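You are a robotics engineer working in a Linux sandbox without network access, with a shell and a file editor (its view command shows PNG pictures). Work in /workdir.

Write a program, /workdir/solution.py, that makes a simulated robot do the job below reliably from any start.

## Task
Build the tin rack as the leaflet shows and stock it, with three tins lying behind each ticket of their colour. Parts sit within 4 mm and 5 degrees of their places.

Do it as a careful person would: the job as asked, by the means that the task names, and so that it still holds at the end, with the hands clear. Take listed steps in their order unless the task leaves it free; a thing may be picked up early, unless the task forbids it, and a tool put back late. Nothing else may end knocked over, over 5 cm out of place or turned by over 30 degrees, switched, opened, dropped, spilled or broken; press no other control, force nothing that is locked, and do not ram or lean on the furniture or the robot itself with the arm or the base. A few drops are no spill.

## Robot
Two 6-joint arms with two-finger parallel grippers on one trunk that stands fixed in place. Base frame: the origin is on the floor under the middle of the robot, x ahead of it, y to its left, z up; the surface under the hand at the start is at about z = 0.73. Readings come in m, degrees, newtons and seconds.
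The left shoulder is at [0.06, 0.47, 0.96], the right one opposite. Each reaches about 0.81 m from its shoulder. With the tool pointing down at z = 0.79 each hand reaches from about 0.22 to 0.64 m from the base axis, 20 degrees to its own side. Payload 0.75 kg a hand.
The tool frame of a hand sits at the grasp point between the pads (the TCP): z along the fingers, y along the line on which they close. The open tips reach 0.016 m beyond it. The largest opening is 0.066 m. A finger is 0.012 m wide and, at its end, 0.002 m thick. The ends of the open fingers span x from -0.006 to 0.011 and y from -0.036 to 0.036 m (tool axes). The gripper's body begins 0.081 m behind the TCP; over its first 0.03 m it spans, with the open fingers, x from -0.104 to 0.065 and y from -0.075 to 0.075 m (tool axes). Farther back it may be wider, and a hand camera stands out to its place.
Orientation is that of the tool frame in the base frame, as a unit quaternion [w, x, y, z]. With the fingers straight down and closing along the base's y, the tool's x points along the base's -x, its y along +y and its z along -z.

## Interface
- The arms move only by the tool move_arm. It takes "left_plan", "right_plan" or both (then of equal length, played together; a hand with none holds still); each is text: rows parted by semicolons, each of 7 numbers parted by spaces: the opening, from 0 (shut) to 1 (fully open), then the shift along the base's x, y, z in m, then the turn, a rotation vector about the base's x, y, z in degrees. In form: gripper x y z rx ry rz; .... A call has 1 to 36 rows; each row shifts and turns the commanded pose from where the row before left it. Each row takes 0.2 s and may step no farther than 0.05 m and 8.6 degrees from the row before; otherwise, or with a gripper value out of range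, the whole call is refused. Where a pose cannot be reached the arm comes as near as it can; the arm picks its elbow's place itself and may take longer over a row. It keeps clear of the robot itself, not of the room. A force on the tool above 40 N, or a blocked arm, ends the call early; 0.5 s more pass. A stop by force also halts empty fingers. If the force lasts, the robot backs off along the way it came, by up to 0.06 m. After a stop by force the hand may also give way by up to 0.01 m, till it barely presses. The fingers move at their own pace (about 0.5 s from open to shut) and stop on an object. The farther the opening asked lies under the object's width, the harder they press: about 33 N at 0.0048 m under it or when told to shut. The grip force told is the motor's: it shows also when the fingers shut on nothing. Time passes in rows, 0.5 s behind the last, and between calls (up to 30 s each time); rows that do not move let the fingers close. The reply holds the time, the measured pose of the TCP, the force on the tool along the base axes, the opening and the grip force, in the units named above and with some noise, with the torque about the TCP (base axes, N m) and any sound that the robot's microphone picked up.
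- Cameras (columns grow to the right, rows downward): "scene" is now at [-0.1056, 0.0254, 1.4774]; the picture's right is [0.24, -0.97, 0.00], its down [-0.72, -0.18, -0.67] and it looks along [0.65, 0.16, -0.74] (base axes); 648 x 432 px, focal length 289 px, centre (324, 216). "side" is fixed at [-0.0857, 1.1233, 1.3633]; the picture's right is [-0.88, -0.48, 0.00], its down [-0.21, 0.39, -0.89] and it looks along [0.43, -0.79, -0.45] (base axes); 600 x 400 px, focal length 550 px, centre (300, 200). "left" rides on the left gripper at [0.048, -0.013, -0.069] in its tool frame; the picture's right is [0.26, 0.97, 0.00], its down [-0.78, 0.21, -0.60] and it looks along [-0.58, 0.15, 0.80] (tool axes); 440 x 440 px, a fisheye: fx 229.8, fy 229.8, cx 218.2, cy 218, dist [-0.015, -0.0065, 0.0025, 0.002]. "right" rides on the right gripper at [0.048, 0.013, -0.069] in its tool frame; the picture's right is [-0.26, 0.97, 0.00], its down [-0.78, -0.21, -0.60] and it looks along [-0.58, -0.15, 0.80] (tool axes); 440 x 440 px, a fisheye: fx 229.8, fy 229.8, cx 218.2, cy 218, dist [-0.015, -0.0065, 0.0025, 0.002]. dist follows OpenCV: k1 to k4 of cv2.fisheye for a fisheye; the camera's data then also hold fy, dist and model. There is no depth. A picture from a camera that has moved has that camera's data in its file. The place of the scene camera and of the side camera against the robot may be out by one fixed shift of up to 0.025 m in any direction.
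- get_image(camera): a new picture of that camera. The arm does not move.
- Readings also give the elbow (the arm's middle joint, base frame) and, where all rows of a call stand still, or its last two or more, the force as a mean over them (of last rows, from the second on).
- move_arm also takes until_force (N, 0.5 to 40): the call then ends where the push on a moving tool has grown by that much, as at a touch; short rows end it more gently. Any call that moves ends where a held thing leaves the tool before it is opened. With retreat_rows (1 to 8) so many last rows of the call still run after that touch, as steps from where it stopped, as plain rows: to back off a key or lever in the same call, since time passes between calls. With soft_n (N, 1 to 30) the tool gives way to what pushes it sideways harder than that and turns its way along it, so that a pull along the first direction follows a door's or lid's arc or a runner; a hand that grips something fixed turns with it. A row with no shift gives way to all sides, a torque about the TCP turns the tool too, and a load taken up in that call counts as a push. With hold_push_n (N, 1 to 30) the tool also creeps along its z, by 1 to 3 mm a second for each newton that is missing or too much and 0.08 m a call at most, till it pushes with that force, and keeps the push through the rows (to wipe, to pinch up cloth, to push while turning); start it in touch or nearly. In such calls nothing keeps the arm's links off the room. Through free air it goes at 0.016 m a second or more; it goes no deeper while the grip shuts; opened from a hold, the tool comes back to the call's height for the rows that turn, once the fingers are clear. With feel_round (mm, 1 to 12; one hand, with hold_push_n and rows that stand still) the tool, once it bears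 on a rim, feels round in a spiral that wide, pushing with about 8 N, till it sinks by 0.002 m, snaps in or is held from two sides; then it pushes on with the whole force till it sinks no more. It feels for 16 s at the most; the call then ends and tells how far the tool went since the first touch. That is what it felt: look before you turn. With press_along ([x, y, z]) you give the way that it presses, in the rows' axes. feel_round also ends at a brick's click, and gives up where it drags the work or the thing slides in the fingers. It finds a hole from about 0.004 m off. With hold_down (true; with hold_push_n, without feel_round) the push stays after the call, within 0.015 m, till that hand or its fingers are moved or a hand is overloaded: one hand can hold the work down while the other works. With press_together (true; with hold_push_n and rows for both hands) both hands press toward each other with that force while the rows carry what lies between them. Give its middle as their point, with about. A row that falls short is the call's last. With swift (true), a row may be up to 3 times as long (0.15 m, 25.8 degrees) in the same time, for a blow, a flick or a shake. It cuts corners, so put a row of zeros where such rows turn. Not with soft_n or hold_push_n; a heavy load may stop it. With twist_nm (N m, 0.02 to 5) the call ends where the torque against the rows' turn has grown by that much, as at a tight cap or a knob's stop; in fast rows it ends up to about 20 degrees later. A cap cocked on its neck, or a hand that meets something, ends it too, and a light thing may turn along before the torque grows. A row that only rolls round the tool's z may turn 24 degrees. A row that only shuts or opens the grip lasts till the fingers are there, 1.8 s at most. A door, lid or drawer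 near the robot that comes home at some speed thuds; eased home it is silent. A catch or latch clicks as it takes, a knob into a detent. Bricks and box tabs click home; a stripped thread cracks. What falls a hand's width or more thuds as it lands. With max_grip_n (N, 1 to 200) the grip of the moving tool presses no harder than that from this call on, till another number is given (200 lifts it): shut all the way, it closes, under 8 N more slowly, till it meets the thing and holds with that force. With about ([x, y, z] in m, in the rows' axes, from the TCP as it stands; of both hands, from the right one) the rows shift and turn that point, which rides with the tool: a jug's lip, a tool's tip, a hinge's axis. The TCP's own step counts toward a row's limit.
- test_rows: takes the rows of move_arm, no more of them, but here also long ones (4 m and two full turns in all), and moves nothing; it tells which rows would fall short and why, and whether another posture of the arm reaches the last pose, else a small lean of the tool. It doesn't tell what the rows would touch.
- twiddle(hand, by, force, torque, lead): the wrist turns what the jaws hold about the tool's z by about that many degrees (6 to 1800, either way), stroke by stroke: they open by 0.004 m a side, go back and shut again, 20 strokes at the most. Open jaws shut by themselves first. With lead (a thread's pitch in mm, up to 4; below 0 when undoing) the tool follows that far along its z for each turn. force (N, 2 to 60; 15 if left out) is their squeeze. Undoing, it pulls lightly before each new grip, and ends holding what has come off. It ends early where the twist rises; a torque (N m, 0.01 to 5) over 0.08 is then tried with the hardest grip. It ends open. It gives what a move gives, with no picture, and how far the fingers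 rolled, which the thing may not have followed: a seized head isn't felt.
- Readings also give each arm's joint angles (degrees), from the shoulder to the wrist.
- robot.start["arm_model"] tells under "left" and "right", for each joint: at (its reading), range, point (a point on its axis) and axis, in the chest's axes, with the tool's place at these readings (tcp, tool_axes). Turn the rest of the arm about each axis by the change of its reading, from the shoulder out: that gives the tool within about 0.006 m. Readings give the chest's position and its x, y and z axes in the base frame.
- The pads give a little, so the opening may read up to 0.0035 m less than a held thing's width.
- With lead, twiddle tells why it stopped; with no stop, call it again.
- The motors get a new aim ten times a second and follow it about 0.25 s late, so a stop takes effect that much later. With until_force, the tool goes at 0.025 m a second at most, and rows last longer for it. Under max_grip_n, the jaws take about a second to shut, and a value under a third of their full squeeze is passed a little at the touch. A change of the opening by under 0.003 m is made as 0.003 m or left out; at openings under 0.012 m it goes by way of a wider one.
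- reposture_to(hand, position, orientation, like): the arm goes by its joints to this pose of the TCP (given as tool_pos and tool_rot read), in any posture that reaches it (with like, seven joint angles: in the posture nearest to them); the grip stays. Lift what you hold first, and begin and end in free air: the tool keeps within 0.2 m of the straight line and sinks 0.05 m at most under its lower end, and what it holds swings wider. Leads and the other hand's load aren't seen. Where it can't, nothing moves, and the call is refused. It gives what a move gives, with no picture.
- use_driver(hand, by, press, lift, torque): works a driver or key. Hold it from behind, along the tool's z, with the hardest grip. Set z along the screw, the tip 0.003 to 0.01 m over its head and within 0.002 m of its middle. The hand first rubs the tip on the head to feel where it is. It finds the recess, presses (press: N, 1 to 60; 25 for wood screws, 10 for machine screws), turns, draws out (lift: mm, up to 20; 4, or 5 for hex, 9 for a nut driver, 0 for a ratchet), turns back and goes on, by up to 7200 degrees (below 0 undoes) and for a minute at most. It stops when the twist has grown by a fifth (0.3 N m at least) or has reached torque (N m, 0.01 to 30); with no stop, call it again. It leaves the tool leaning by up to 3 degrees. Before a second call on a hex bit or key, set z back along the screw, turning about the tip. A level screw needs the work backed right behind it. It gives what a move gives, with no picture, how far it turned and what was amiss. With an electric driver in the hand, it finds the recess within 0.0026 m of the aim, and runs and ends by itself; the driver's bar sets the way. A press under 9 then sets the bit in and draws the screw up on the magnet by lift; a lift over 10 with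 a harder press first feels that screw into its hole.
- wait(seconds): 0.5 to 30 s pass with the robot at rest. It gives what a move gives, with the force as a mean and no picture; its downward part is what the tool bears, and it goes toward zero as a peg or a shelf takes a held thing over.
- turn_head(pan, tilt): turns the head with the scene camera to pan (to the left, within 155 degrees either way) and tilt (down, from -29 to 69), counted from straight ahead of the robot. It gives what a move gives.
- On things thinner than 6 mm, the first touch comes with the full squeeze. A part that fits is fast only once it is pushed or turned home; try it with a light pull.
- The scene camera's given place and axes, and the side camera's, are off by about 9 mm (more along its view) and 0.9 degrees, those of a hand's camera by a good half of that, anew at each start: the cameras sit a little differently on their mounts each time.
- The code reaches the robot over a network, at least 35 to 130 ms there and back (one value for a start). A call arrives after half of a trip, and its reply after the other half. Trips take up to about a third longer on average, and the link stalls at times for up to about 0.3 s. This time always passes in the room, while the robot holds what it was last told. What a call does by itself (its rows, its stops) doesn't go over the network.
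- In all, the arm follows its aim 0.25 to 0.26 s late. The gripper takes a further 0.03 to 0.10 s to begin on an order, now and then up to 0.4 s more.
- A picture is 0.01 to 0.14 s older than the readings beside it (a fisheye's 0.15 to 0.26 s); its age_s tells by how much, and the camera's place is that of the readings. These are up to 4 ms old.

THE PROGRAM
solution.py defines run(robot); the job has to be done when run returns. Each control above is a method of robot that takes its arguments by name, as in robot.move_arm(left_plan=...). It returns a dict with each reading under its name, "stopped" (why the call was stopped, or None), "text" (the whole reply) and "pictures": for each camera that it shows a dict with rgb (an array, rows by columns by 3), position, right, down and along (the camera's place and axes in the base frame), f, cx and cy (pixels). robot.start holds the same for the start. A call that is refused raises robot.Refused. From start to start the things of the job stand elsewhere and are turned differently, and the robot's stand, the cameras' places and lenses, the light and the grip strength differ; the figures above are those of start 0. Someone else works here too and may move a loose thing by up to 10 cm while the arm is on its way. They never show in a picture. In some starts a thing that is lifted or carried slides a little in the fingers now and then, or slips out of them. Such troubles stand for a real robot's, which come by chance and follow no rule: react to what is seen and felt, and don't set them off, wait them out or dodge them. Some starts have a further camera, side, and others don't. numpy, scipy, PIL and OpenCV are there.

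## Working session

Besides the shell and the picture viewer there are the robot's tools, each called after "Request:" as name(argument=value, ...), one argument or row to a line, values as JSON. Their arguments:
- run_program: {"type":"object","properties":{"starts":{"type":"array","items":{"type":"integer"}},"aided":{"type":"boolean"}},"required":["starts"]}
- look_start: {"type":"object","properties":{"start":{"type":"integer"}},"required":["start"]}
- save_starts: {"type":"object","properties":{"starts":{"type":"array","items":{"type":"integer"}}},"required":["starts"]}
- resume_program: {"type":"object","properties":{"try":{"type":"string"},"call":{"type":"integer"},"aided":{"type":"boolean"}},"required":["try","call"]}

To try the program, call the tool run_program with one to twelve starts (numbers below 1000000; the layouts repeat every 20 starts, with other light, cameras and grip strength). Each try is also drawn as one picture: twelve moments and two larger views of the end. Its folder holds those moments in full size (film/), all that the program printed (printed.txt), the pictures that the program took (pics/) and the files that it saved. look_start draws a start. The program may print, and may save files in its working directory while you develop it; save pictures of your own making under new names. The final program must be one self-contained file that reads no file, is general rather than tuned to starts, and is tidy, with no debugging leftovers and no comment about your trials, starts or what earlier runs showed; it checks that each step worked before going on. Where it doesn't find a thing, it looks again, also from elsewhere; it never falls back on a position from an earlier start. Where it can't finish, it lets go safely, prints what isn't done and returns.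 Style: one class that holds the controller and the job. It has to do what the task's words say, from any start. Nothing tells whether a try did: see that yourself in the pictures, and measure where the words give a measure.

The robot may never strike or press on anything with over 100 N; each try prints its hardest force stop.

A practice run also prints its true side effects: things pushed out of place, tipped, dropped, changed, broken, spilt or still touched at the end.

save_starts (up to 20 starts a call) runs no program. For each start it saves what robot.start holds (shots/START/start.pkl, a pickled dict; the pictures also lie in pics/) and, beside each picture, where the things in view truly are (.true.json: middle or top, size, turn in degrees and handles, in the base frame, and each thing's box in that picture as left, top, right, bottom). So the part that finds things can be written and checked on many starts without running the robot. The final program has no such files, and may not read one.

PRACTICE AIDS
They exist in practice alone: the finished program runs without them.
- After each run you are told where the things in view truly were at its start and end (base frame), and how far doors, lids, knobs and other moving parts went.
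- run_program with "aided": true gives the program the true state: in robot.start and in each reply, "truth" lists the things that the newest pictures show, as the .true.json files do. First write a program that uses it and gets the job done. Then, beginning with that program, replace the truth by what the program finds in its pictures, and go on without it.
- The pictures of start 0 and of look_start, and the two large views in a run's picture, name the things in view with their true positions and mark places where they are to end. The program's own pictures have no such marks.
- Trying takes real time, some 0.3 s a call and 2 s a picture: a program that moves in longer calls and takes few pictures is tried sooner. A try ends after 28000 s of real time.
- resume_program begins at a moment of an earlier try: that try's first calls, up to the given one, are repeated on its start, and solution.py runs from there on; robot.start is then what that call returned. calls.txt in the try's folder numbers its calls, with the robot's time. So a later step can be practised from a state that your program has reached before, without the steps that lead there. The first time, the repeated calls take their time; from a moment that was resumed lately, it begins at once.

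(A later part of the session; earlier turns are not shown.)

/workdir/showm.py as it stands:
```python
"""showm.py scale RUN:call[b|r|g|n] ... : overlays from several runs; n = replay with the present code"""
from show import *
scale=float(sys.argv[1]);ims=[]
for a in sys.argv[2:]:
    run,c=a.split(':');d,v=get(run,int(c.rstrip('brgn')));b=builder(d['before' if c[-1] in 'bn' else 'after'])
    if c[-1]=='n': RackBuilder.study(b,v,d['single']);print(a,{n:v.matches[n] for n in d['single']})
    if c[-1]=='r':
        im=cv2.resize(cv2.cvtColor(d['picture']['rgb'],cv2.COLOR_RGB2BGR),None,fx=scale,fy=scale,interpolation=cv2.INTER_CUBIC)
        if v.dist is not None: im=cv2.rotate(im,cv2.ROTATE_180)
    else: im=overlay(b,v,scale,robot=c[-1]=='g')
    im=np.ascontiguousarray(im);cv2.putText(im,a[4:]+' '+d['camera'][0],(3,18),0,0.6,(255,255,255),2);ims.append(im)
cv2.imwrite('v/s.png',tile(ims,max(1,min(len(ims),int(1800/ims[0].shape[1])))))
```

```bash
cd /workdir; cat src/60_motion.py src/70_plan.py src/90_run.py
```

```text
    # ------------------------------------------------------------ moving

    def solve(self, hand, tool):
        """The true joint angles that put the tool at a pose."""
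        return inverse(self.arms[hand].shoulder, tool @ inv(self.frames[hand].local))[0]

    def strain(self, hand, joints):
        """A cost for coming near the joints' limits; infinite beyond them."""
        angles = joints - self.arms[hand].error
        room = np.minimum(angles - JOINT_LOW, JOINT_HIGH - angles) / DEG
        room[..., 2] = np.minimum(room[..., 2], joints[..., 2] / DEG - 20)
        cost = (np.maximum(1 - room / (10, 5, 20, 30, 20, 25), 0) ** 2).sum(-1)
        cost += 2 * np.maximum(1 - room[..., 2] / 8, 0) ** 2
        return np.where(room.min(-1) > 0, cost, np.inf)

    def lag_causes(self, hand, angles, direction):
        """For each joint, the size of each of the causes that make it trail its command."""
        arm, load = self.arms[hand], np.zeros(6)
        if arm.held:
            shape = self.things[arm.held].shape
            middle = apply(self.frames[arm.held].local, shape.middle)
            load = shape.weight * rise(arm.shoulder, angles, middle)
        lever = rise(arm.shoulder, angles, (0, 0, -0.11))
        return np.c_[np.ones(6), lever, load, direction, direction * abs(lever)]

    def command(self, hand, angles, direction):
        """The pose to ask for so that joints which turn in these directions get to the angles."""
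        arm = self.arms[hand]
        return forward(arm.shoulder, angles + np.sum(arm.lag * self.lag_causes(hand, angles, direction), 1))

    def learn_lag(self, hand, causes, miss, trusted):
        """A step of recursive least squares for the trusted joints."""
        arm = self.arms[hand]
        gain = np.einsum("jab,jb->ja", arm.lag_doubt, causes) * trusted[:, None]
        total = np.sum(gain * causes, 1, keepdims=True) + STICK_SLIP ** 2
        arm.lag = arm.lag + gain / total * np.clip(miss, -DEG, DEG)[:, None]
        arm.lag_doubt = arm.lag_doubt - gain[:, None] * (gain / total)[:, :, None] + np.diag(LAG_DOUBT ** 2) / 300

    def set_aim(self, hand, *tools):
        """Goes by the robot's own means to the first pose that it accepts, so that the commanded pose is known."""
        arm = self.arms[hand]
        for tool in tools:
            quaternion = np.roll(Rotation.from_matrix(tool[:3, :3]).as_quat(), 1)
            posture = np.insert(inverse(arm.shoulder, tool)[0] * arm.signs / DEG, 2, 0)
            try:
                self.take_reply(self.robot.reposture_to(hand=hand, position=tool[:3, 3].tolist(),
                                                        orientation=quaternion.tolist(), like=posture.tolist()))
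            except self.robot.Refused:
                continue
            arm.aim = tool
            return
        arm.aim = self.read_pose(hand)

    def regain_aim(self, hand):
        """After a move that ended early, commands the arm to where it is, or else a little higher."""
        arm = self.arms[hand]
        self.set_aim(hand, *(self.command(hand, arm.angles - (0, up * DEG, 0, 0, 0, 0), np.zeros(6)) for up in (0, 3, 10)))

    def send(self, hand, aims):
        """Sends commanded poses as rows, rounded as the robot rounds them; tells whether all of them ran."""
        arm, rows, ends, units = self.arms[hand], [], [], spread(1000, 1)
        for aim in aims:
            step = difference(arm.aim, aim) / units
            for left in range(int(max(np.linalg.norm(step[:3]) / 0.049, np.linalg.norm(step[3:]) / 8.5)) + 1, 0, -1):
                step = difference(arm.aim, aim) / units / left
                step = np.r_[step[:3].round(4), step[3:].round(2)]
                rows.append(" ".join(f"{value:.4f}" for value in (arm.opening / FULL_GAP, *step)))
                arm.aim = moved(arm.aim, step * units)
                ends.append(arm.aim)
        for first in range(0, len(rows), 36):
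            self.take_reply(self.robot.move_arm(**{hand + "_plan": ";".join(rows[first:first + 36])}))
            astray = np.linalg.norm(difference(ends[first:first + 36][-1], self.read_pose(hand)) / spread(45, 9)) > 1
            if self.reply["stopped"] or astray:
                self.regain_aim(hand)
                return False
        return True

    def drive(self, hand, path, pace=1.0, touching=False):
        """Follows a path of true joint angles, leading each joint by what it will trail."""
        arm = self.arms[hand]
        path = np.vstack([self.joints(hand), *path]) - arm.error
        tools = forward(arm.shoulder, path)
        steps = np.array([difference(a, b) for a, b in zip(tools, tools[1:])])
        effort = np.max([np.linalg.norm(steps[:, :3], axis=1) / 0.036, np.linalg.norm(steps[:, 3:], axis=1) / (7 * DEG),
                         abs(np.diff(path, axis=0)).max(1) / (7 * DEG)], axis=0) / pace
        effort = np.r_[0, np.cumsum(effort + 1e-6)]
        speeds = np.r_[0.5, np.ones(int(effort[-1])), 0.55, 0.25]
        marks = np.cumsum(speeds) / speeds.sum() * effort[-1]
        goals = np.stack([np.interp(marks, effort, path[:, j]) for j in range(6)], 1)
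        aims, reached, run = [], path[0], np.zeros(6)
        for goal in goals:
            moving = abs(goal - reached) > 0.1 * DEG
            run = np.where(moving, goal - reached + run * (run * (goal - reached) > 0), run)
            reached = np.where(moving, goal, reached)
            aims.append(self.command(hand, goal, np.sign(run)))
        if not self.send(hand, aims + aims[-1:]):
            return False
        miss = goals[-1] - arm.angles
        astray = difference(tools[-1], forward(arm.shoulder, arm.angles)) / spread(6, 2)
        if abs(miss).max() > 3 * DEG and np.linalg.norm(astray) > 1:
            self.regain_aim(hand)
            return False
        if not touching:
            self.learn_lag(hand, self.lag_causes(hand, goals[-1], np.sign(run)), miss, abs(run) > 0.5 * DEG)
        return True

    def line(self, hand, start, *poses):
        """The joint angles along straight lines from a start through the poses."""
        path = []
        for before, after in zip((start, *poses), poses):
            count = int(np.linalg.norm(difference(before, after) / spread(6, 3))) + 1
            path += [self.solve(hand, blend(before, after, k / count)) for k in range(1, count + 1)]
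        return path

    def glide(self, hand, *poses, pace=0.6, touching=False):
        return self.drive(hand, self.line(hand, self.pose(hand), *poses), pace, touching)

    def press(self, hand, tool, *onward):
        """Goes to a pose and on through others, pushing straight down: each joint is asked beyond by what it gives."""
        arm = self.arms[hand]
        path = self.line(hand, self.pose(hand), tool)
        lever = rise(arm.shoulder, path[-1], PAD)
        push = -PUSH * LAG[:, 2] * lever / (LAG[:, 2] @ lever ** 2)
        path += [joints + push for joints in path[-1:] + self.line(hand, tool, *onward)]
        return self.drive(hand, path, 0.06 if onward else 0.2, touching=True)

    def grip(self, hand, gap):
        self.arms[hand].opening = min(gap, FULL_GAP)
        self.send(hand, [self.arms[hand].aim])

    def obstacles(self, hand, without=(), other_arm=True):
        pieces = self.thing_pieces((self.arms[hand].held, *without)) + [("room", ROOM, np.eye(4))]
        return solids(pieces + (self.arm_pieces(OTHER[hand]) if other_arm else []))

    def moving_skin(self, hand, gap):
        """The points of a hand and of what it holds, in the tool's frame."""
        pieces, held = self.hand_pieces(hand, np.eye(4), gap), self.arms[hand].held
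        if held:
            pieces.append((held, self.things[held].shape, self.frames[held].local))
        return skin(pieces)

    def room_at(self, hand, joints, points, obstacles):
        frames = links(self.arms[hand].shoulder, joints)
        return min(clearance(apply(frames[5], points), obstacles),
                   clearance(apply(frames[2], FOREARM_LINK.skin), obstacles))

    def find_path(self, hand, goal):
        """Joint angles from here to the goal that keep clear of everything, or None."""
        arm, start = self.arms[hand], self.joints(hand)
        points, obstacles = self.moving_skin(hand, max(arm.gap, arm.opening)), self.obstacles(hand)
        low, high = (f([start, goal, limit + arm.error], 0) for f, limit in ((np.min, JOINT_LOW), (np.max, JOINT_HIGH)))
        known = {}

        def room(q):
            if q.tobytes() not in known:
                reachable = np.allclose(q, np.clip(q, low, high), atol=0.1 * DEG)
                known[q.tobytes()] = self.room_at(hand, q, points, obstacles) if reachable else -np.inf
            return known[q.tobytes()]

        def between(a, b):
            count = int(abs((b - a) * (2, 2, 1.5, 1, 1, 1)).max() / (5 * DEG)) + 1
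            return [a + (b - a) * k / count for k in range(1, count)] + [b]

        def ways_out(end):
            """Poses above or behind an end, reached without coming nearer to anything."""
            tool = forward(arm.shoulder, end)
            poses = [raised(tool, up) @ shift(z=-back) for up, back in ((0.04, 0), (0.09, 0), (0, 0.05), (0.05, 0.08))]
            ways = [inverse(arm.shoulder, T)[0] for T in poses] + [
                end + np.array([0, -a, b, 0, a - b, 0]) * DEG for a, b in ((8, 0), (16, 4), (28, 14), (45, 35))]
            least = min(22 * MM, room(end) - 2.5 * MM)
            return [end] + [q for q in ways if all(room(via) > least for via in between(end, q))]

        def free(route):
            """Between its ways out, a route gains room as it leaves either of them."""
            vias = [q for a, b in zip(route[1:-2], route[2:-1]) for q in between(a, b)]
            return all(room(vias[k]) > min(22 * MM, *(room(end) - 1.5 * MM + 0.06 * np.linalg.norm(vias[k] - end)
                                                      for end in (route[1], route[-2])))
                       for k in self.random.permutation(len(vias)))

        routes = [(start, a, b, goal) for a, b in product(ways_out(start), ways_out(goal))]
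        for k in self.random.integers(len(routes), size=150):
            middle = (start + goal) / 2 + ((0, -15, 5, 0, 0, 0) + self.random.standard_normal(6) * 18) * DEG
            routes.append((start, routes[k][1], middle, routes[k][2], goal))
        routes.sort(key=lambda route: np.linalg.norm(np.diff(route, axis=0) * (2, 2, 2, 1, 1, 0.6), axis=1).sum())
        route = next(filter(free, routes), None)
        return route and [q for a, b in zip(route, route[1:]) for q in between(a, b)]

    def travel(self, hand, tool, opening=None, make_way=True):
        """Goes to a pose round all obstacles; the other hand makes way if it is free to."""
        arm, other = self.arms[hand], OTHER[hand]
        if opening is not None:
            arm.opening = opening
        goal = self.solve(hand, tool)
        may_park = make_way and not self.arms[other].held
        if may_park and self.room_at(hand, goal, self.moving_skin(hand, arm.opening),
                                     solids(self.arm_pieces(other))) < NEAR:
            self.park(other)
        path = self.find_path(hand, goal)
        if path is None and may_park and self.park(other):
            path = self.find_path(hand, goal)
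        return path is not None and self.drive(hand, path, 0.85 if arm.held else 1.0)

    def rest_pose(self, hand):
        side = np.sign(self.arms[hand].shoulder[1])
        return hand_pose((0.36, 0.52 * side, 1.02), 10 * side)

    def park(self, hand):
        tool = self.rest_pose(hand)
        there = np.linalg.norm(difference(tool, self.pose(hand)) / spread(30, 10)) < 1
        return there or self.travel(hand, tool, make_way=False)

    def viewpoint(self, hand, target, azimuth, elevation, distance, aim):
        """The tool pose whose camera sees a point from that way, `aim` degrees off the fingers' line."""
        R = hand_pose((0, 0, 0), azimuth, 90 - elevation - aim)
        sight = R[:3, :3] @ (-np.sin(aim * DEG), 0, np.cos(aim * DEG))
        return shift(*(target - distance * sight - R[:3, :3] @ self.arms[hand].mount[:3, 3])) @ R

    def visit(self, hand, target, wishes, make_way=True):
        """Takes the camera to the first of the wished (azimuth, elevation, distance, aim) that it can reach."""
        points, obstacles = self.moving_skin(hand, FULL_GAP), self.obstacles(hand, other_arm=not make_way)
        for wish in wishes:
            tool = self.viewpoint(hand, target, *wish)
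            joints = self.solve(hand, tool)
            if (self.strain(hand, joints) < 0.6 and self.room_at(hand, joints, points, obstacles) >= NEAR
                    and self.travel(hand, tool, FULL_GAP, make_way)):
                return True
        return False

    def view_from(self, hand, name, azimuth, elevation, distance):
        """Looks at a thing from about this way, if the hand gets there; the right hand mirrors the azimuth."""
        side = np.sign(self.arms[hand].shoulder[1])
        wishes = [(side * (azimuth + swing), elevation + tilt, distance + back, 22)
                  for back in (0, 0.04, 0.08) for tilt in (0, -10, 10) for swing in (0, -15, 15, -30, 30)]
        return self.visit(hand, self.pose(name)[:3, 3], wishes) and self.look(hand)

    def survey(self):
        """Finds everything, then lets each hand look at the base and its tray from several sides."""
        for hand in HANDS:
            self.set_aim(hand, self.rest_pose(hand))
        self.find_kit()
        for hand in HANDS:
            tray = max(KIT, key=lambda name: self.arms[hand].shoulder[1] * self.pose(name)[1, 3])
            for wish in (("base", -45, 55, 0.3), ("base", -100, 45, 0.24), ("base", 0, 45, 0.24),
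                         (tray, -5, 50, 0.27), (tray, 70, 65, 0.27)):
                self.view_from(hand, *wish)

    # ------------------------------------------------------------ planning

    def rate(self, hand, name, ways, grasps, height, opening):
        """The cost of each grasp of a thing, by the best of the (pose, roll, cost) ways; and that way's number."""
        poses, rolls, costs = map(np.array, zip(*ways))
        tools = poses[:, None] @ rolled(grasps[None], rolls[:, None])
        stations = (tools, approach(tools), raised(tools, height))
        costs = costs[:, None] + np.max([self.strain(hand, self.solve(hand, T)) for T in stations], 0)
        obstacles = self.obstacles(hand, (name,), other_arm=False)
        pieces = self.hand_pieces(hand, np.eye(4), opening)
        slack = 2.5 * MM * (len(grasps) == 1)
        parts = ((skin(pieces[:2]), 1.5 * MM - slack, 5 * MM), (skin(pieces[2:]), 6 * MM - slack, 18 * MM))
        best, choice = np.full(len(grasps), np.inf), np.zeros(len(grasps), int)
        columns = np.arange(len(grasps))
        for rows in np.argsort(costs, 0):
            total = costs[rows, columns]
            for points, least, ample in parts:
                tried = total < best
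                if tried.any():
                    room = clearance(apply(tools[rows, columns][tried], points), obstacles)
                    total[tried] += np.where(room > least, np.maximum((ample - room) / (ample - least), 0) ** 2, np.inf)
            choice, best = np.where(total < best, rows, choice), np.minimum(total, best)
        return best, choice

    def pick_ways(self, name):
        return [(self.pose(name), roll, cost) for roll, cost in self.things[name].shape.rolls.items()]

    def pick_costs(self, hand, name):
        shape, grasps = self.things[name].shape, self.grasps[self.things[name].kind]
        costs, choice = self.rate(hand, name, self.pick_ways(name), grasps.poses, shape.lift * MM, shape.opening * MM)
        return costs + grasps.costs, choice

    def pick_cost(self, name):
        return min(self.pick_costs(hand, name)[0].min() for hand in HANDS)

    def place_ways(self, name, seat):
        """A part has one pose in the rack; a tin is let go a little behind its place, turned any way."""
        T = self.pose("base") @ seat
        if self.things[name].kind != "tin":
            return [(T, 0, 0.0)]
        return [(T @ at(0, back, ramp_top(back) - ramp_top(0) + height) @ turn(0, roll * DEG), 0,
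                 cost + height / 12 + abs(back - 20) / 30)
                for back in (-4, 4, 12, 20, 28) for height in (2, 8, 16, 24)
                for roll, cost in SHAPES["tin"].rolls.items() if roll >= -10]

    def place_costs(self, hand, name, seat, grasps):
        shape = self.things[name].shape
        return self.rate(hand, name, self.place_ways(name, seat), grasps, (shape.ledges[0] + 30) * MM,
                         (shape.width + RELEASE) * MM)

    def costs_to_go(self, name, seat, handovers):
        """For each hand and grasp, the cost of getting the thing into its seat with so many handovers at most."""
        grasps = self.grasps[self.things[name].kind]
        costs = {hand: self.place_costs(hand, name, seat, grasps.poses)[0] + grasps.costs for hand in HANDS}
        for _ in range(handovers):
            costs = {hand: np.minimum(costs[hand], HANDOVER + np.where(grasps.apart, costs[OTHER[hand]] + grasps.costs,
                                                                       np.inf).min(1)) for hand in HANDS}
        return costs

    def whole_cost(self, name, seat):
        onward = self.costs_to_go(name, seat, 2)
        return min((self.pick_costs(hand, name)[0] + onward[hand]).min() for hand in HANDS)

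    def best_move(self, name, moves, cost):
        """The (x, y, yaw) move that keeps a thing clear of the others and, with its effort, makes a cost least."""
        frame, start, shape = self.frames[name], self.frames[name].local, self.things[name].shape
        others = solids(self.thing_pieces(self.family(name)) + [("rim", TRAY_RIM, self.pose(tray)) for tray in KIT])
        rated = [(cost(), None)]
        for x, y, yaw in moves:
            frame.local = start @ at(x, y, 0, yaw)
            if clearance(apply(raised(self.pose(name), 14 * MM), shape.skin), others) > 12 * MM:
                rated.append((cost() + 1 + np.linalg.norm((x / 60, y / 40, yaw / 12)), at(x, y, 0, yaw)))
        frame.local = start
        return min(rated, key=lambda move: move[0])[1]

    def match_up(self, names, seats):
        """The cheapest pairing of like things with seats, as (cost, name, seat), the cheapest to pick first."""
        picks = [{hand: self.pick_costs(hand, name)[0] for hand in HANDS} for name in names]
        onward = [self.costs_to_go(names[0], seat, 2) for seat in seats]
        costs = np.array([[min(1e3, *((pick[hand] + rest[hand]).min() for hand in HANDS)) for rest in onward]
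                          for pick in picks])
        pairs = sorted(zip(*linear_sum_assignment(costs)), key=lambda pair: min(map(np.min, picks[pair[0]].values())))
        return [(costs[i, j], names[i], j) for i, j in pairs]

    def meetings(self, giver, grasp):
        """Poses of the held thing at which the other hand can take it by a grasp, the easiest first."""
        taker, name = OTHER[giver], self.arms[giver].held
        own = inv(self.frames[name].local)
        poses = shift(*self.random.uniform((0.32, -0.12, 0.88), (0.48, 0.12, 1.02), (20000, 3)).T)
        poses[:, :3, :3] = Rotation.from_quat(self.random.standard_normal((len(poses), 4))).as_matrix()
        costs = 3 * poses[:, 2, 3]
        for hand, G in ((giver, own), (taker, grasp)):
            joints = self.solve(hand, poses @ G)
            costs += self.strain(hand, joints) + self.strain(hand, self.solve(hand, poses @ G @ shift(z=-BACK_OFF)))
            costs += 0.4 * (poses @ G)[:, 2, 2] + 0.04 * ((joints - self.joints(hand)) ** 2).sum(1)
        opening = self.things[name].shape.opening * MM
        room = self.obstacles(giver, other_arm=False)
        for k in np.argsort(costs)[:min(25, np.isfinite(costs).sum())]:
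            giving, taking = ([self.arm_pieces(hand, self.solve(hand, poses[k] @ G @ shift(z=-back)), opening)
                               for back in (0, BACK_OFF)] for hand, G in ((giver, own), (taker, grasp)))
            points = skin([piece for pieces in giving + taking for piece in pieces[:5]]
                          + [(name, self.things[name].shape, poses[k])])
            if (clearance(points, room) >= NEAR and clearance(skin(sum(giving, [])), solids(sum(taking, []))) > 3 * MM
                    and clearance(skin(giving[0][4:]), solids(taking[0][4:])) >= NEAR):
                yield poses[k]


def run(robot):
    builder = RackBuilder(robot)
    try:
        builder.work()
    except (RuntimeError, robot.Refused) as trouble:
        print(f"Stopped: {trouble}")
    finally:
        builder.leave()
```

```bash
cd /workdir; python showm.py 1.5 014_start68:50n 014_start68:56n 014_start68:58n; ls runs/014_start68 | head -30; ls runs/014_start68/film
```

```text
014_start68:50n {'ramp 2': (73, np.float64(0.9315068493150684))}
014_start68:56n {}
014_start68:58n {}
calls.txt
dev.txt
film
film.png
look_11.pkl
look_13.pkl
look_15.pkl
look_17.pkl
look_19.pkl
look_21.pkl
look_23.pkl
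look_25.pkl
look_29.pkl
look_3.pkl
look_32.pkl
look_36.pkl
look_37.pkl
look_43.pkl
look_44.pkl
look_46.pkl
look_5.pkl
look_50.pkl
look_56.pkl
look_58.pkl
look_59.pkl
look_60.pkl
look_61.pkl
look_7.pkl
look_9.pkl
moves.pkl
00_0s.png
01_5s.png
02_26s.png
03_43s.png
04_56s.png
05_67s.png
06_76s.png
07_93s.png
08_105s.png
09_126s.png
10_156s.png
11_162s.png
```

View /workdir/v/s.png

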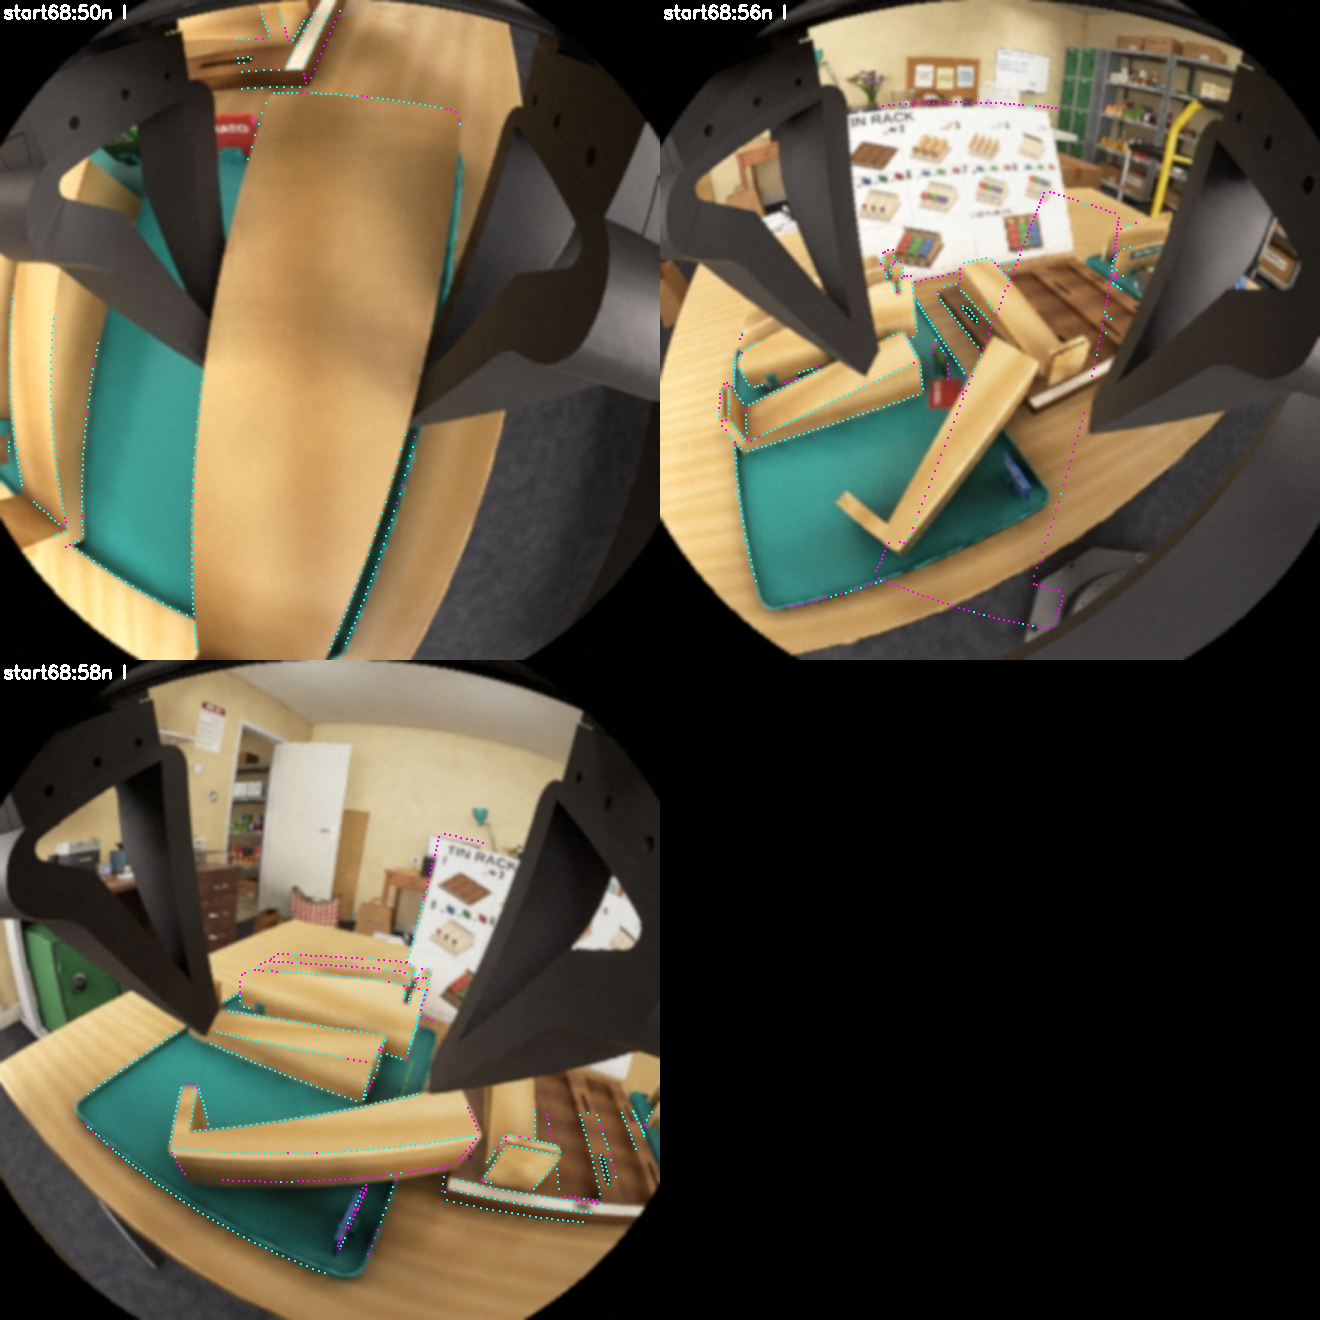

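View /workdir/runs/014_start68/film.png

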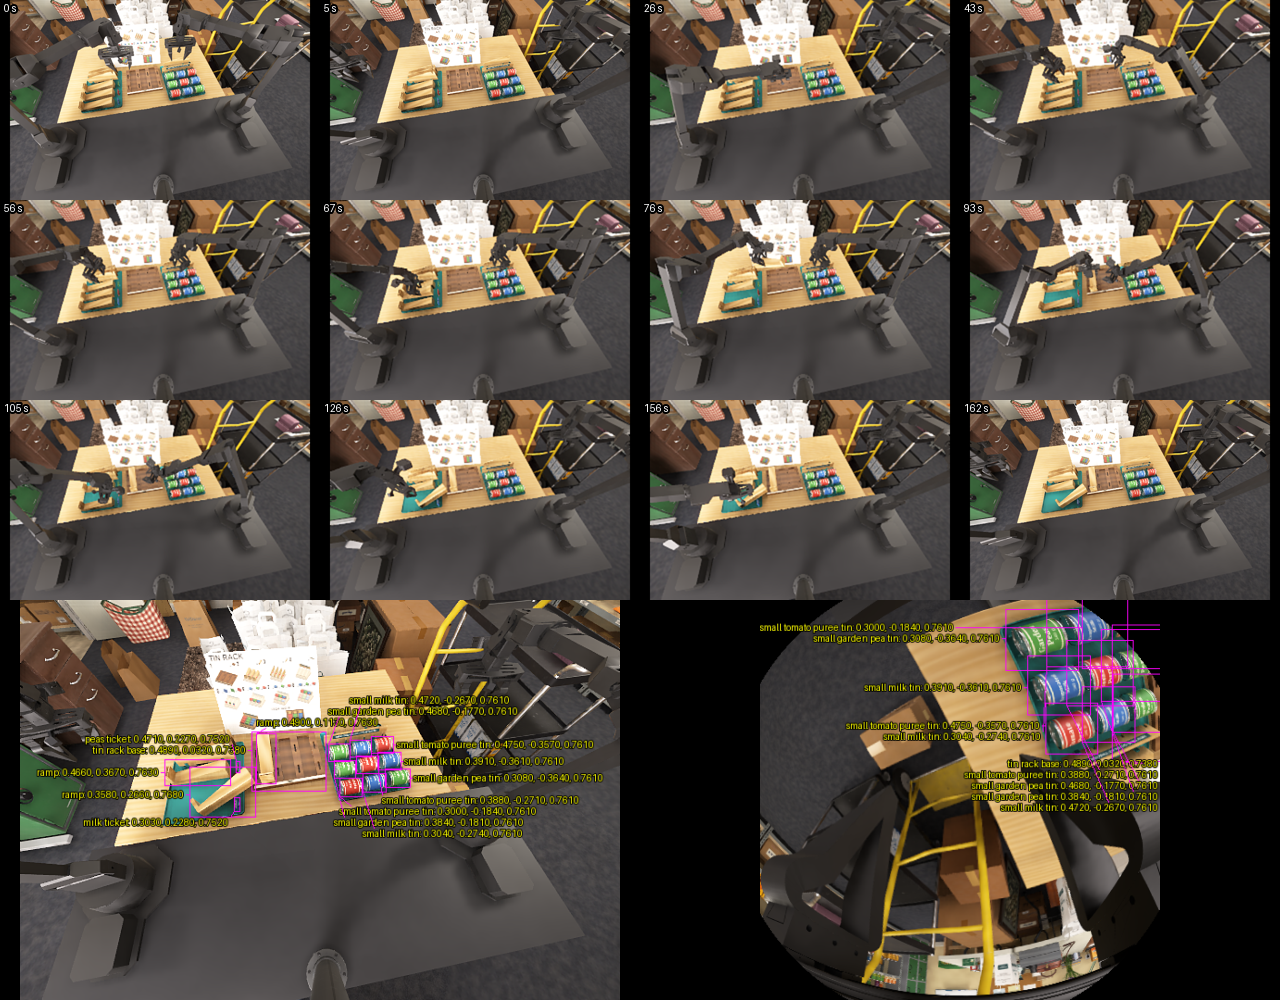

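```bash
cd /workdir; for d in runs/*; do if [ -f $d/printed.txt ]; then s=$(grep -ho "slip [a-z]* [0-9]*@[0-9]*" $d/printed.txt | tr '\n' ';'); [ -n "$s" ] && echo "$d $s $(grep -h 'gave up' $d/printed.txt | head -1)"; fi; done; ls runs | wc -l; grep -c "left the tool" runs/*/dev.txt | grep -v ":0"
```

```text
runs/011_start10 slip tin 16@315; gave up: the tin is not to be found
runs/011_start3 slip ramp 3@29; 
runs/011_start4 slip tin 19@384; gave up: the tin is not to be found
runs/012_start48 slip tin 12@277;slip tin 16@358; 
runs/013_start63 slip ramp 3@31; 
runs/013_start71 slip ramp 2@50; 
runs/013_start72 slip tin 12@267;slip tin 17@320; 
runs/014_start62 slip tin 20@433; 
runs/014_start67 slip tin 18@522; 
runs/014_start68 slip ramp 2@53; gave up: no hand can bring the ramp to its place
75
runs/007_start2/dev.txt:1
runs/010_start3/dev.txt:1
runs/010_start4/dev.txt:1
runs/011_start10/dev.txt:1
runs/011_start3/dev.txt:1
runs/011_start4/dev.txt:1
runs/012_start48/dev.txt:2
runs/013_start63/dev.txt:1
runs/013_start71/dev.txt:1
runs/013_start72/dev.txt:2
runs/014_start62/dev.txt:1
runs/014_start67/dev.txt:1
runs/014_start68/dev.txt:1
```

```bash
cd /workdir; cat src/40_estimate.py src/65_find.py
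```

```text
# ---------------------------------------------------------------- the controller and the job

def spread(shifts, turns):
    """Six standard deviations, from mm and degrees."""
    return np.r_[np.broadcast_to(shifts, 3) * MM, np.broadcast_to(turns, 3) * DEG]


ARM_ERROR = np.array([1.0, 1.5, 1.5, 2.2, 2.2, 2.5]) * DEG
ARM_DRIFT = spread(0.9, 0.25)
SLIDE = spread((1.5, 0, 1.5), (0, 1.5, 0))
WOBBLE = spread(0.1, 0.15)
NUDGE = spread((1.5, 1.5, 0), (0, 0, 0.5))
GOOD_MATCH = 0.35
HANDOVER = 1.2
BACK_OFF = 0.05
RELEASE = 9
PUSH = 7 * MM


def seats(kind):
    """The places of a kind of part on the base, from left to right."""
    floor = BASE_TOP - POCKET_DEPTH
    return {"ramp": [at(0, y, floor) for y in LANES.values()],
            "divider": [at(0, y, BASE_TOP) for y in SLOTS],
            "header": [at(99.1, 0, BASE_TOP + 50.2, -90)],
            "ticket": [at(-101.5, y, floor + 58 - TICKET_DEPTH, -90) for y in LANES.values()]}[kind]


def tin_seat(colour, row):
    x = -95.5 + TIN_RADIUS * (1 + 1.968 * row)
    return at(x, LANES[colour], BASE_TOP - POCKET_DEPTH + ramp_top(x) + 1.016 * TIN_RADIUS, -90)


class RackBuilder:
    """Keeps one Kalman filter over the arms' errors and all things' poses, and does the job by it."""

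    def __init__(self, robot):
        self.robot = robot
        self.reply = robot.start
        self.random = np.random.default_rng(0)
        self.covariance = np.zeros((0, 0))
        self.frames, self.arms, self.things = {}, {}, {}
        self.seated, self.views = {}, {}
        self.grasps = {kind: make_grasps(shape) for kind, shape in SHAPES.items() if hasattr(shape, "pads")}
        self.head = camera_pose(robot.start["pictures"]["scene"])
        self.add_frame("scene camera", "head", np.eye(4), spread(14, 0.7))
        for hand in HANDS:
            self.add_arm(hand)

    # ------------------------------------------------------------ the estimate

    def add_states(self, deviations):
        size = len(self.covariance)
        self.covariance = np.pad(self.covariance, (0, 6))
        self.covariance[size:, size:] = np.diag(deviations ** 2)
        return slice(size, size + 6)

    def add_frame(self, name, parent, local, deviations):
        self.frames[name] = SimpleNamespace(parent=parent, local=local, index=self.add_states(deviations))

    def add_thing(self, name, kind, parent, local, deviations):
        self.add_frame(name, parent, local, deviations)
        self.things[name] = SimpleNamespace(kind=kind, shape=SHAPES[kind], votes=dict.fromkeys(LANES, 0.0),
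                                            origin=self.pose(name), doubtful=False, misses=0, searches=0)

    def add_arm(self, hand):
        start = self.robot.start
        model = start["arm_model"][hand]
        shoulder = np.array(model["point"][1]) + start["chest position"]
        angles = inverse(shoulder, self.read_pose(hand))[0]
        signs = np.sign(np.sum(jacobian(shoulder, angles)[3:].T * np.array(model["axis"])[REAL_JOINTS], 1))
        mount = inv(self.read_pose(hand)) @ camera_pose(start["pictures"][hand])
        self.arms[hand] = SimpleNamespace(
            shoulder=shoulder, signs=signs, mount=mount, angles=angles, aim=self.read_pose(hand),
            lag=LAG.copy(), lag_doubt=np.tile(np.diag(LAG_DOUBT ** 2), (6, 1, 1)),
            error=np.zeros(6), index=self.add_states(ARM_ERROR), opening=FULL_GAP, gap=FULL_GAP, held=None)
        self.add_frame(hand, hand + " arm", np.eye(4), ARM_DRIFT)
        self.add_frame(hand + " camera", hand, mount, spread(3.5, 0.35))

    def pose(self, name):
        if name is None:
            return np.eye(4)
        if name == "head":
            return self.head
        if name.endswith(" arm"):
            hand = name.split()[0]
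            return forward(self.arms[hand].shoulder, self.joints(hand))
        return self.pose(self.frames[name].parent) @ self.frames[name].local

    def joints(self, hand):
        return self.arms[hand].angles + self.arms[hand].error

    def sensitivity(self, name):
        """How a frame moves, about the base's origin, with each state of the filter."""
        if name in self.frames:
            J = self.sensitivity(self.frames[name].parent)
            J[:, self.frames[name].index] = adjoint(self.pose(name))
            return J
        J = np.zeros((6, len(self.covariance)))
        if name and name.endswith(" arm"):
            hand = name.split()[0]
            arm = self.arms[hand]
            J[:, arm.index] = adjoint(shift(*self.pose(name)[:3, 3])) @ jacobian(arm.shoulder, self.joints(hand))
        return J

    def uncertainty(self, name, against):
        """The standard deviations of one frame against another, in its own axes."""
        J = adjoint(inv(self.pose(name))) @ (self.sensitivity(name) - self.sensitivity(against))
        return np.sqrt(np.diag(J @ self.covariance @ J.T))

    def remember(self):
        return ({name: frame.local for name, frame in self.frames.items()},
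                {hand: arm.error for hand, arm in self.arms.items()})

    def correct(self, memory, change):
        """Sets the estimate to a remembered one, changed by a vector of the filter's states."""
        steps = change.reshape(-1, 6)
        moves = shift(*steps[:, :3].T)
        moves[:, :3, :3] = Rotation.from_rotvec(steps[:, 3:]).as_matrix()
        for name, frame in self.frames.items():
            frame.local = memory[0][name] @ moves[frame.index.start // 6]
        for hand, arm in self.arms.items():
            arm.error = memory[1][hand] + change[arm.index]

    def snapshot(self):
        return self.remember(), self.covariance.copy()

    def go_back(self, snapshot):
        self.correct(snapshot[0], np.zeros(len(self.covariance)))
        self.covariance = snapshot[1].copy()

    def loosen(self, name, deviations, pivot=np.eye(4)):
        """Admits that a frame may have shifted along, and turned about, the axes of a pivot on it."""
        A, index = adjoint(pivot), self.frames[name].index
        self.covariance[index, index] += A @ np.diag(deviations ** 2) @ A.T

    def fade(self, name, share):
        index = self.frames[name].index
        self.covariance[index] *= share
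        self.covariance[:, index] *= share

    def hang(self, name, parent, symmetry=np.eye(4)):
        """Makes a thing ride on another frame from now on, where it is and as surely as it is known."""
        frame, T, F = self.frames[name], self.pose(name) @ symmetry, np.eye(len(self.covariance))
        F[frame.index] = adjoint(inv(T)) @ (self.sensitivity(name) - self.sensitivity(parent))
        self.covariance = F @ self.covariance @ F.T
        frame.parent, frame.local = parent, inv(self.pose(parent)) @ T

    def assume(self, name, local, deviations, axes=range(6), pivot=np.eye(4)):
        """Puts a thing at a pose on its parent along some of a pivot's six axes, whatever was known of them."""
        frame, chosen = self.frames[name], np.isin(range(6), axes)
        step = to_step(inv(local @ pivot) @ frame.local @ pivot)
        frame.local = local @ pivot @ to_pose(step * ~chosen) @ inv(pivot)
        F = np.eye(len(self.covariance))
        F[frame.index, frame.index] = adjoint(pivot) @ np.diag(~chosen) @ adjoint(inv(pivot))
        self.covariance = F @ self.covariance @ F.T
        self.loosen(name, deviations * chosen, pivot)

    def read_pose(self, hand):
        T = shift(*self.reply[hand + "_tool_pos"])
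        T[:3, :3] = Rotation.from_quat(np.roll(self.reply[hand + "_tool_rot"], -1)).as_matrix()
        return T

    def read_angles(self, hand):
        """The coarse joint readings, sharpened by the reading of the tool's pose."""
        arm, precision = self.arms[hand], spread(0.1, 0.07)
        angles = np.array(self.reply[hand + "_joint angles"])[REAL_JOINTS] * DEG * arm.signs
        J = jacobian(arm.shoulder, angles) / precision[:, None]
        miss = difference(forward(arm.shoulder, angles), self.read_pose(hand)) / precision
        return angles + np.linalg.solve(J.T @ J + np.eye(6) / (0.05 * DEG) ** 2, J.T @ miss)

    def take_reply(self, reply):
        """Reads the arms; what is known of a hand's own drift fades as it moves."""
        self.reply = reply
        for hand, arm in self.arms.items():
            before, arm.angles = arm.angles, self.read_angles(hand)
            arm.gap = reply[hand + "_finger_gap"]
            way = np.linalg.norm(arm.angles - before)
            if way > 0.3 * DEG:
                share = 0.97 * np.exp(-way / (90 * DEG))
                self.frames[hand].local = to_pose(share * to_step(self.frames[hand].local))
                self.fade(hand, share)
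                self.loosen(hand, ARM_DRIFT * np.sqrt(1 - share ** 2))

    def hand_pieces(self, hand, tool, gap):
        """The two fingers, the palm and the lens of a hand, as (name, shape, pose)."""
        lens = shift(*self.arms[hand].mount[:3, 3])
        pieces = [("finger", FINGERS[side], tool @ shift(y=side * gap / 2)) for side in (-1, 1)]
        return pieces + [("palm", PALM, tool), (hand + " lens", LENS, tool @ lens)]

    def arm_pieces(self, hand, joints=None, gap=None):
        arm = self.arms[hand]
        frames = links(arm.shoulder, self.joints(hand) if joints is None else joints)
        tool = frames[5] @ self.frames[hand].local
        return self.hand_pieces(hand, tool, arm.gap if gap is None else gap) + [
            ("arm", FOREARM_LINK, frames[2]), ("arm", UPPER_LINK, frames[1])]

    def thing_pieces(self, without=()):
        return [(name, thing.shape, self.pose(name)) for name, thing in self.things.items() if name not in without]

    def family(self, name):
        """A thing and all that is known to stand on it."""
        return [name] + [other for other, thing in self.things.items()
                         if self.frames[other].parent == name and not thing.doubtful]

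    def middle(self, name):
        return apply(self.pose(name), self.things[name].shape.middle)

    def holder(self, name):
        return next((hand for hand, arm in self.arms.items() if arm.held == name), None)

    def pads_on(self, hand, name):
        """The frame between a hand's pads, in a thing's frame."""
        return inv(self.pose(name)) @ self.pose(hand) @ shift(*PAD)

    def colour(self, name):
        votes = self.things[name].votes
        return max(votes, key=votes.get)

    # ------------------------------------------------------------ finding a thing again

    def unexplained(self, view, name):
        """The picture's edge maps without the edges of the other things and of the arms."""
        to_camera, known = inv(self.pose(view.camera)), np.zeros(view.usable.shape, np.uint8)
        others = [other for other in self.things if other not in self.family(name) and not self.things[other].doubtful]
        known[pixel_index(view, self.sample(view, others, 1.5).pixels)] = 1
        for piece in self.arm_pieces("left") + self.arm_pieces("right"):
            points = apply(to_camera, skin([piece]))
            points = points[unit(points)[:, 2] > 0.2]
            if len(points) > 2 and piece[0] != view.camera.replace("camera", "lens"):
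                cv2.fillConvexPoly(known, cv2.convexHull(project(view, points).astype(np.int32)), 1)
        free = cv2.dilate(known, np.ones((5, 5), np.uint8)) == 0
        return edge_maps(SimpleNamespace(image=view.image, usable=view.usable & free, maps={}), 3)

    def likeness(self, view, name):
        """How well each pixel has a part's colour; labels count double, to make up for lids and lettering."""
        maps, kind = colour_maps(view.image, TABLE_WOOD), self.things[name].kind
        if kind in ("tin", "ticket"):
            return 2 * cv2.morphologyEx(maps[self.colour(name)], cv2.MORPH_CLOSE, np.ones((5, 5), np.uint8))
        return 1 - np.maximum(maps["teal"], maps["label"]) * hasattr(SHAPES[kind], "pads")

    def coloured(self, view, name):
        """How far a thing's outline in the picture is filled with its colour."""
        pixels = self.sample(view, [name], 5).pixels
        return filling(view, self.likeness(view, name), pixels) if len(pixels) else 0.0

    def resting_places(self, name, around):
        """The poses in which a thing may lie near a point, tile by tile, each with the shifts that cover its tile."""
        shape, ground = self.things[name].shape, solids(self.thing_pieces(self.family(name)))
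        steps, levels = np.arange(-48, 49, 6) * MM, np.arange(1, 100, 2) * MM
        for x, y in product((-0.1, 0, 0.1), repeat=2):
            places = np.array(cuboid(around[0] + x + steps, around[1] + y + steps, [TABLE]))
            inside = clearance(places[:, None, None] + np.outer(levels, (0, 0, 1))[:, None], ground) < 0
            places[:, 2] += (inside * levels).max(1)
            centre = np.median(places, 0)
            for rest, yaw in product(shape.rests, shape.yaws):
                yield shift(*centre) @ turn(2, yaw * DEG) @ rest, places - centre

    def sightings(self, view, name, places):
        """Those of the places at which a thing would best account for the picture's unexplained edges."""
        maps, to_camera = self.unexplained(view, name), inv(self.pose(view.camera))
        members = [("", self.things[part].shape, inv(self.pose(name)) @ self.pose(part)) for part in self.family(name)]
        body, likeness, found, best = solids(members).planes, self.likeness(view, name), [], []
        for T, shifts in places:
            samples = [edge_samples(view, shape, to_camera @ T @ local, 8) for _, shape, local in members]
            points = np.vstack([apply(member[2], edges[0]) for member, edges in zip(members, samples)])
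            shown = ~hidden(inv(to_camera @ T)[:3, 3], points, body, np.full(len(body), -0.4 * MM))
            if shown.sum() >= 8:
                directions = direction_index(np.vstack([edges[1] for edges in samples])[shown])
                pixels = project(view, apply(to_camera, apply(T, points[shown]) + shifts[:, None]))
                scores = (maps[(directions, *pixel_index(view, pixels))] - 0.2).sum(1) / np.sqrt(shown.sum())
                scores *= filling(view, likeness, pixels)
                found.append((scores.max(), shift(*shifts[scores.argmax()]) @ T))
        for _, T in sorted(found, key=lambda sighting: -sighting[0]):
            if len(best) < 16 and all(np.linalg.norm(difference(T, other) / spread(12, 12)) > 1 for other in best):
                best.append(T)
        return best

    def plausible(self, name):
        """Whether a thing, as estimated, is neither sunk in the table nor in a part whose place is sure."""
        points = apply(self.pose(name), self.things[name].shape.skin)
        unsure = [other for other, thing in self.things.items() if thing.doubtful or not hasattr(thing.shape, "pads")]
        parts = self.thing_pieces(unsure + self.family(name)) + [("table", ROOM, np.eye(4))]
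        return clearance(points, solids(parts)) > -7 * MM

    def evidence(self, view, name):
        """Fits a thing with all that stands on it; tells by how many edge points that beats a chance match."""
        count, share = overall(self.fit(view, self.family(name)))
        leaning = 0.15 < abs(self.pose(name)[2, 1]) < 0.97
        return count * (share * self.coloured(view, name) - 0.58) * (1 - 0.3 * leaning) if self.plausible(name) else -1e3

    def best_fit(self, view, name, poses):
        """The evidence for the best fit that starts from one of the poses, and the estimate after it."""
        before, shape, fits = self.snapshot(), self.things[name].shape, []
        leeway = spread(4, (8, 4, 4)) if hasattr(shape, "pads") else spread((5, 5, 0.2), (0.03, 0.03, 2))
        for T in poses:
            self.assume(name, inv(self.pose(self.frames[name].parent)) @ T, leeway, pivot=shift(*shape.middle))
            fits.append((self.evidence(view, name), self.snapshot()))
            self.go_back(before)
        return max(fits, key=lambda fit: fit[0])

    def find_in_hand(self, view, name):
        """Tries whether a held thing has swung round between the pads."""
        pads, before = self.pads_on(self.holder(name), name), self.snapshot()
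        fits = [(4, before)]
        for angle in np.arange(-120, 121, 10) * DEG:
            self.assume(name, self.frames[name].local @ pads @ turn(1, angle) @ inv(pads),
                        spread((6, 0, 6), (0, 5, 0)), (0, 2, 4), pads)
            count, share = self.fit(view, [name])[name]
            fits.append((count * (share * self.coloured(view, name) - 0.55), self.snapshot()))
            self.go_back(before)
        self.go_back(max(fits, key=lambda fit: fit[0])[1])

    def look_down_at(self, point, turn_by, elevation, distance):
        """A picture of a point on the table by the nearest free hand that gets there, or None."""
        free = [hand for hand in HANDS if not self.arms[hand].held]
        for hand in sorted(free, key=lambda hand: abs(self.arms[hand].shoulder[1] - point[1])):
            way = point - self.arms[hand].shoulder
            azimuth = np.arctan2(way[1], way[0]) / DEG + turn_by
            wishes = [(azimuth + swing, elevation + tilt, distance + back, 12) for tilt in (0, -12, 12, -25)
                      for back in (0, 0.05, -0.04) for swing in (0, -20, 20)]
            if OTHER[hand] in free and np.linalg.norm((self.pose(OTHER[hand])[:3, 3] - point)[:2]) < 0.25:
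                self.park(OTHER[hand])
            if self.visit(hand, point, wishes):
                return self.look(hand)
        return None

    def find_again(self, name, *guesses):
        """Searches from where a thing was outwards, until two views agree on its pose; tells whether they did."""
        thing, guesses = self.things[name], [self.pose(name), *guesses]
        thing.searches += 1
        places = [apply(T, thing.shape.middle) * (1, 1, 0) + (0, 0, TABLE + 0.02) for T in guesses]
        grid = np.array(cuboid((0.36, 0.58), np.arange(-0.55, 0.56, 0.22), [TABLE + 0.02]))
        for around in places + sorted(grid, key=lambda point: np.linalg.norm(point - places[0])):
            sighted, blanks = False, 0
            for turn_by, elevation in ((0, 65), (45, 50), (-45, 50), (0, 40), (25, 75), (-25, 60)):
                distance = 0.19 if sighted and thing.kind in ("tin", "ticket") else 0.26
                view = blanks < 2 + sighted and self.look_down_at(around, turn_by, elevation, distance)
                if not view:
                    continue
                poses = guesses + self.sightings(view, name, self.resting_places(name, around))
                best, estimate = self.best_fit(view, name, poses)
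                before = self.snapshot()
                if sighted and self.evidence(view, name) > max(0.75 * best, 2):
                    thing.doubtful, thing.misses = False, 0
                    return True
                self.go_back(estimate if best >= 2 else before)
                if best >= 2:
                    sighted, around = True, self.middle(name)
                blanks += best < 2
        return False
```

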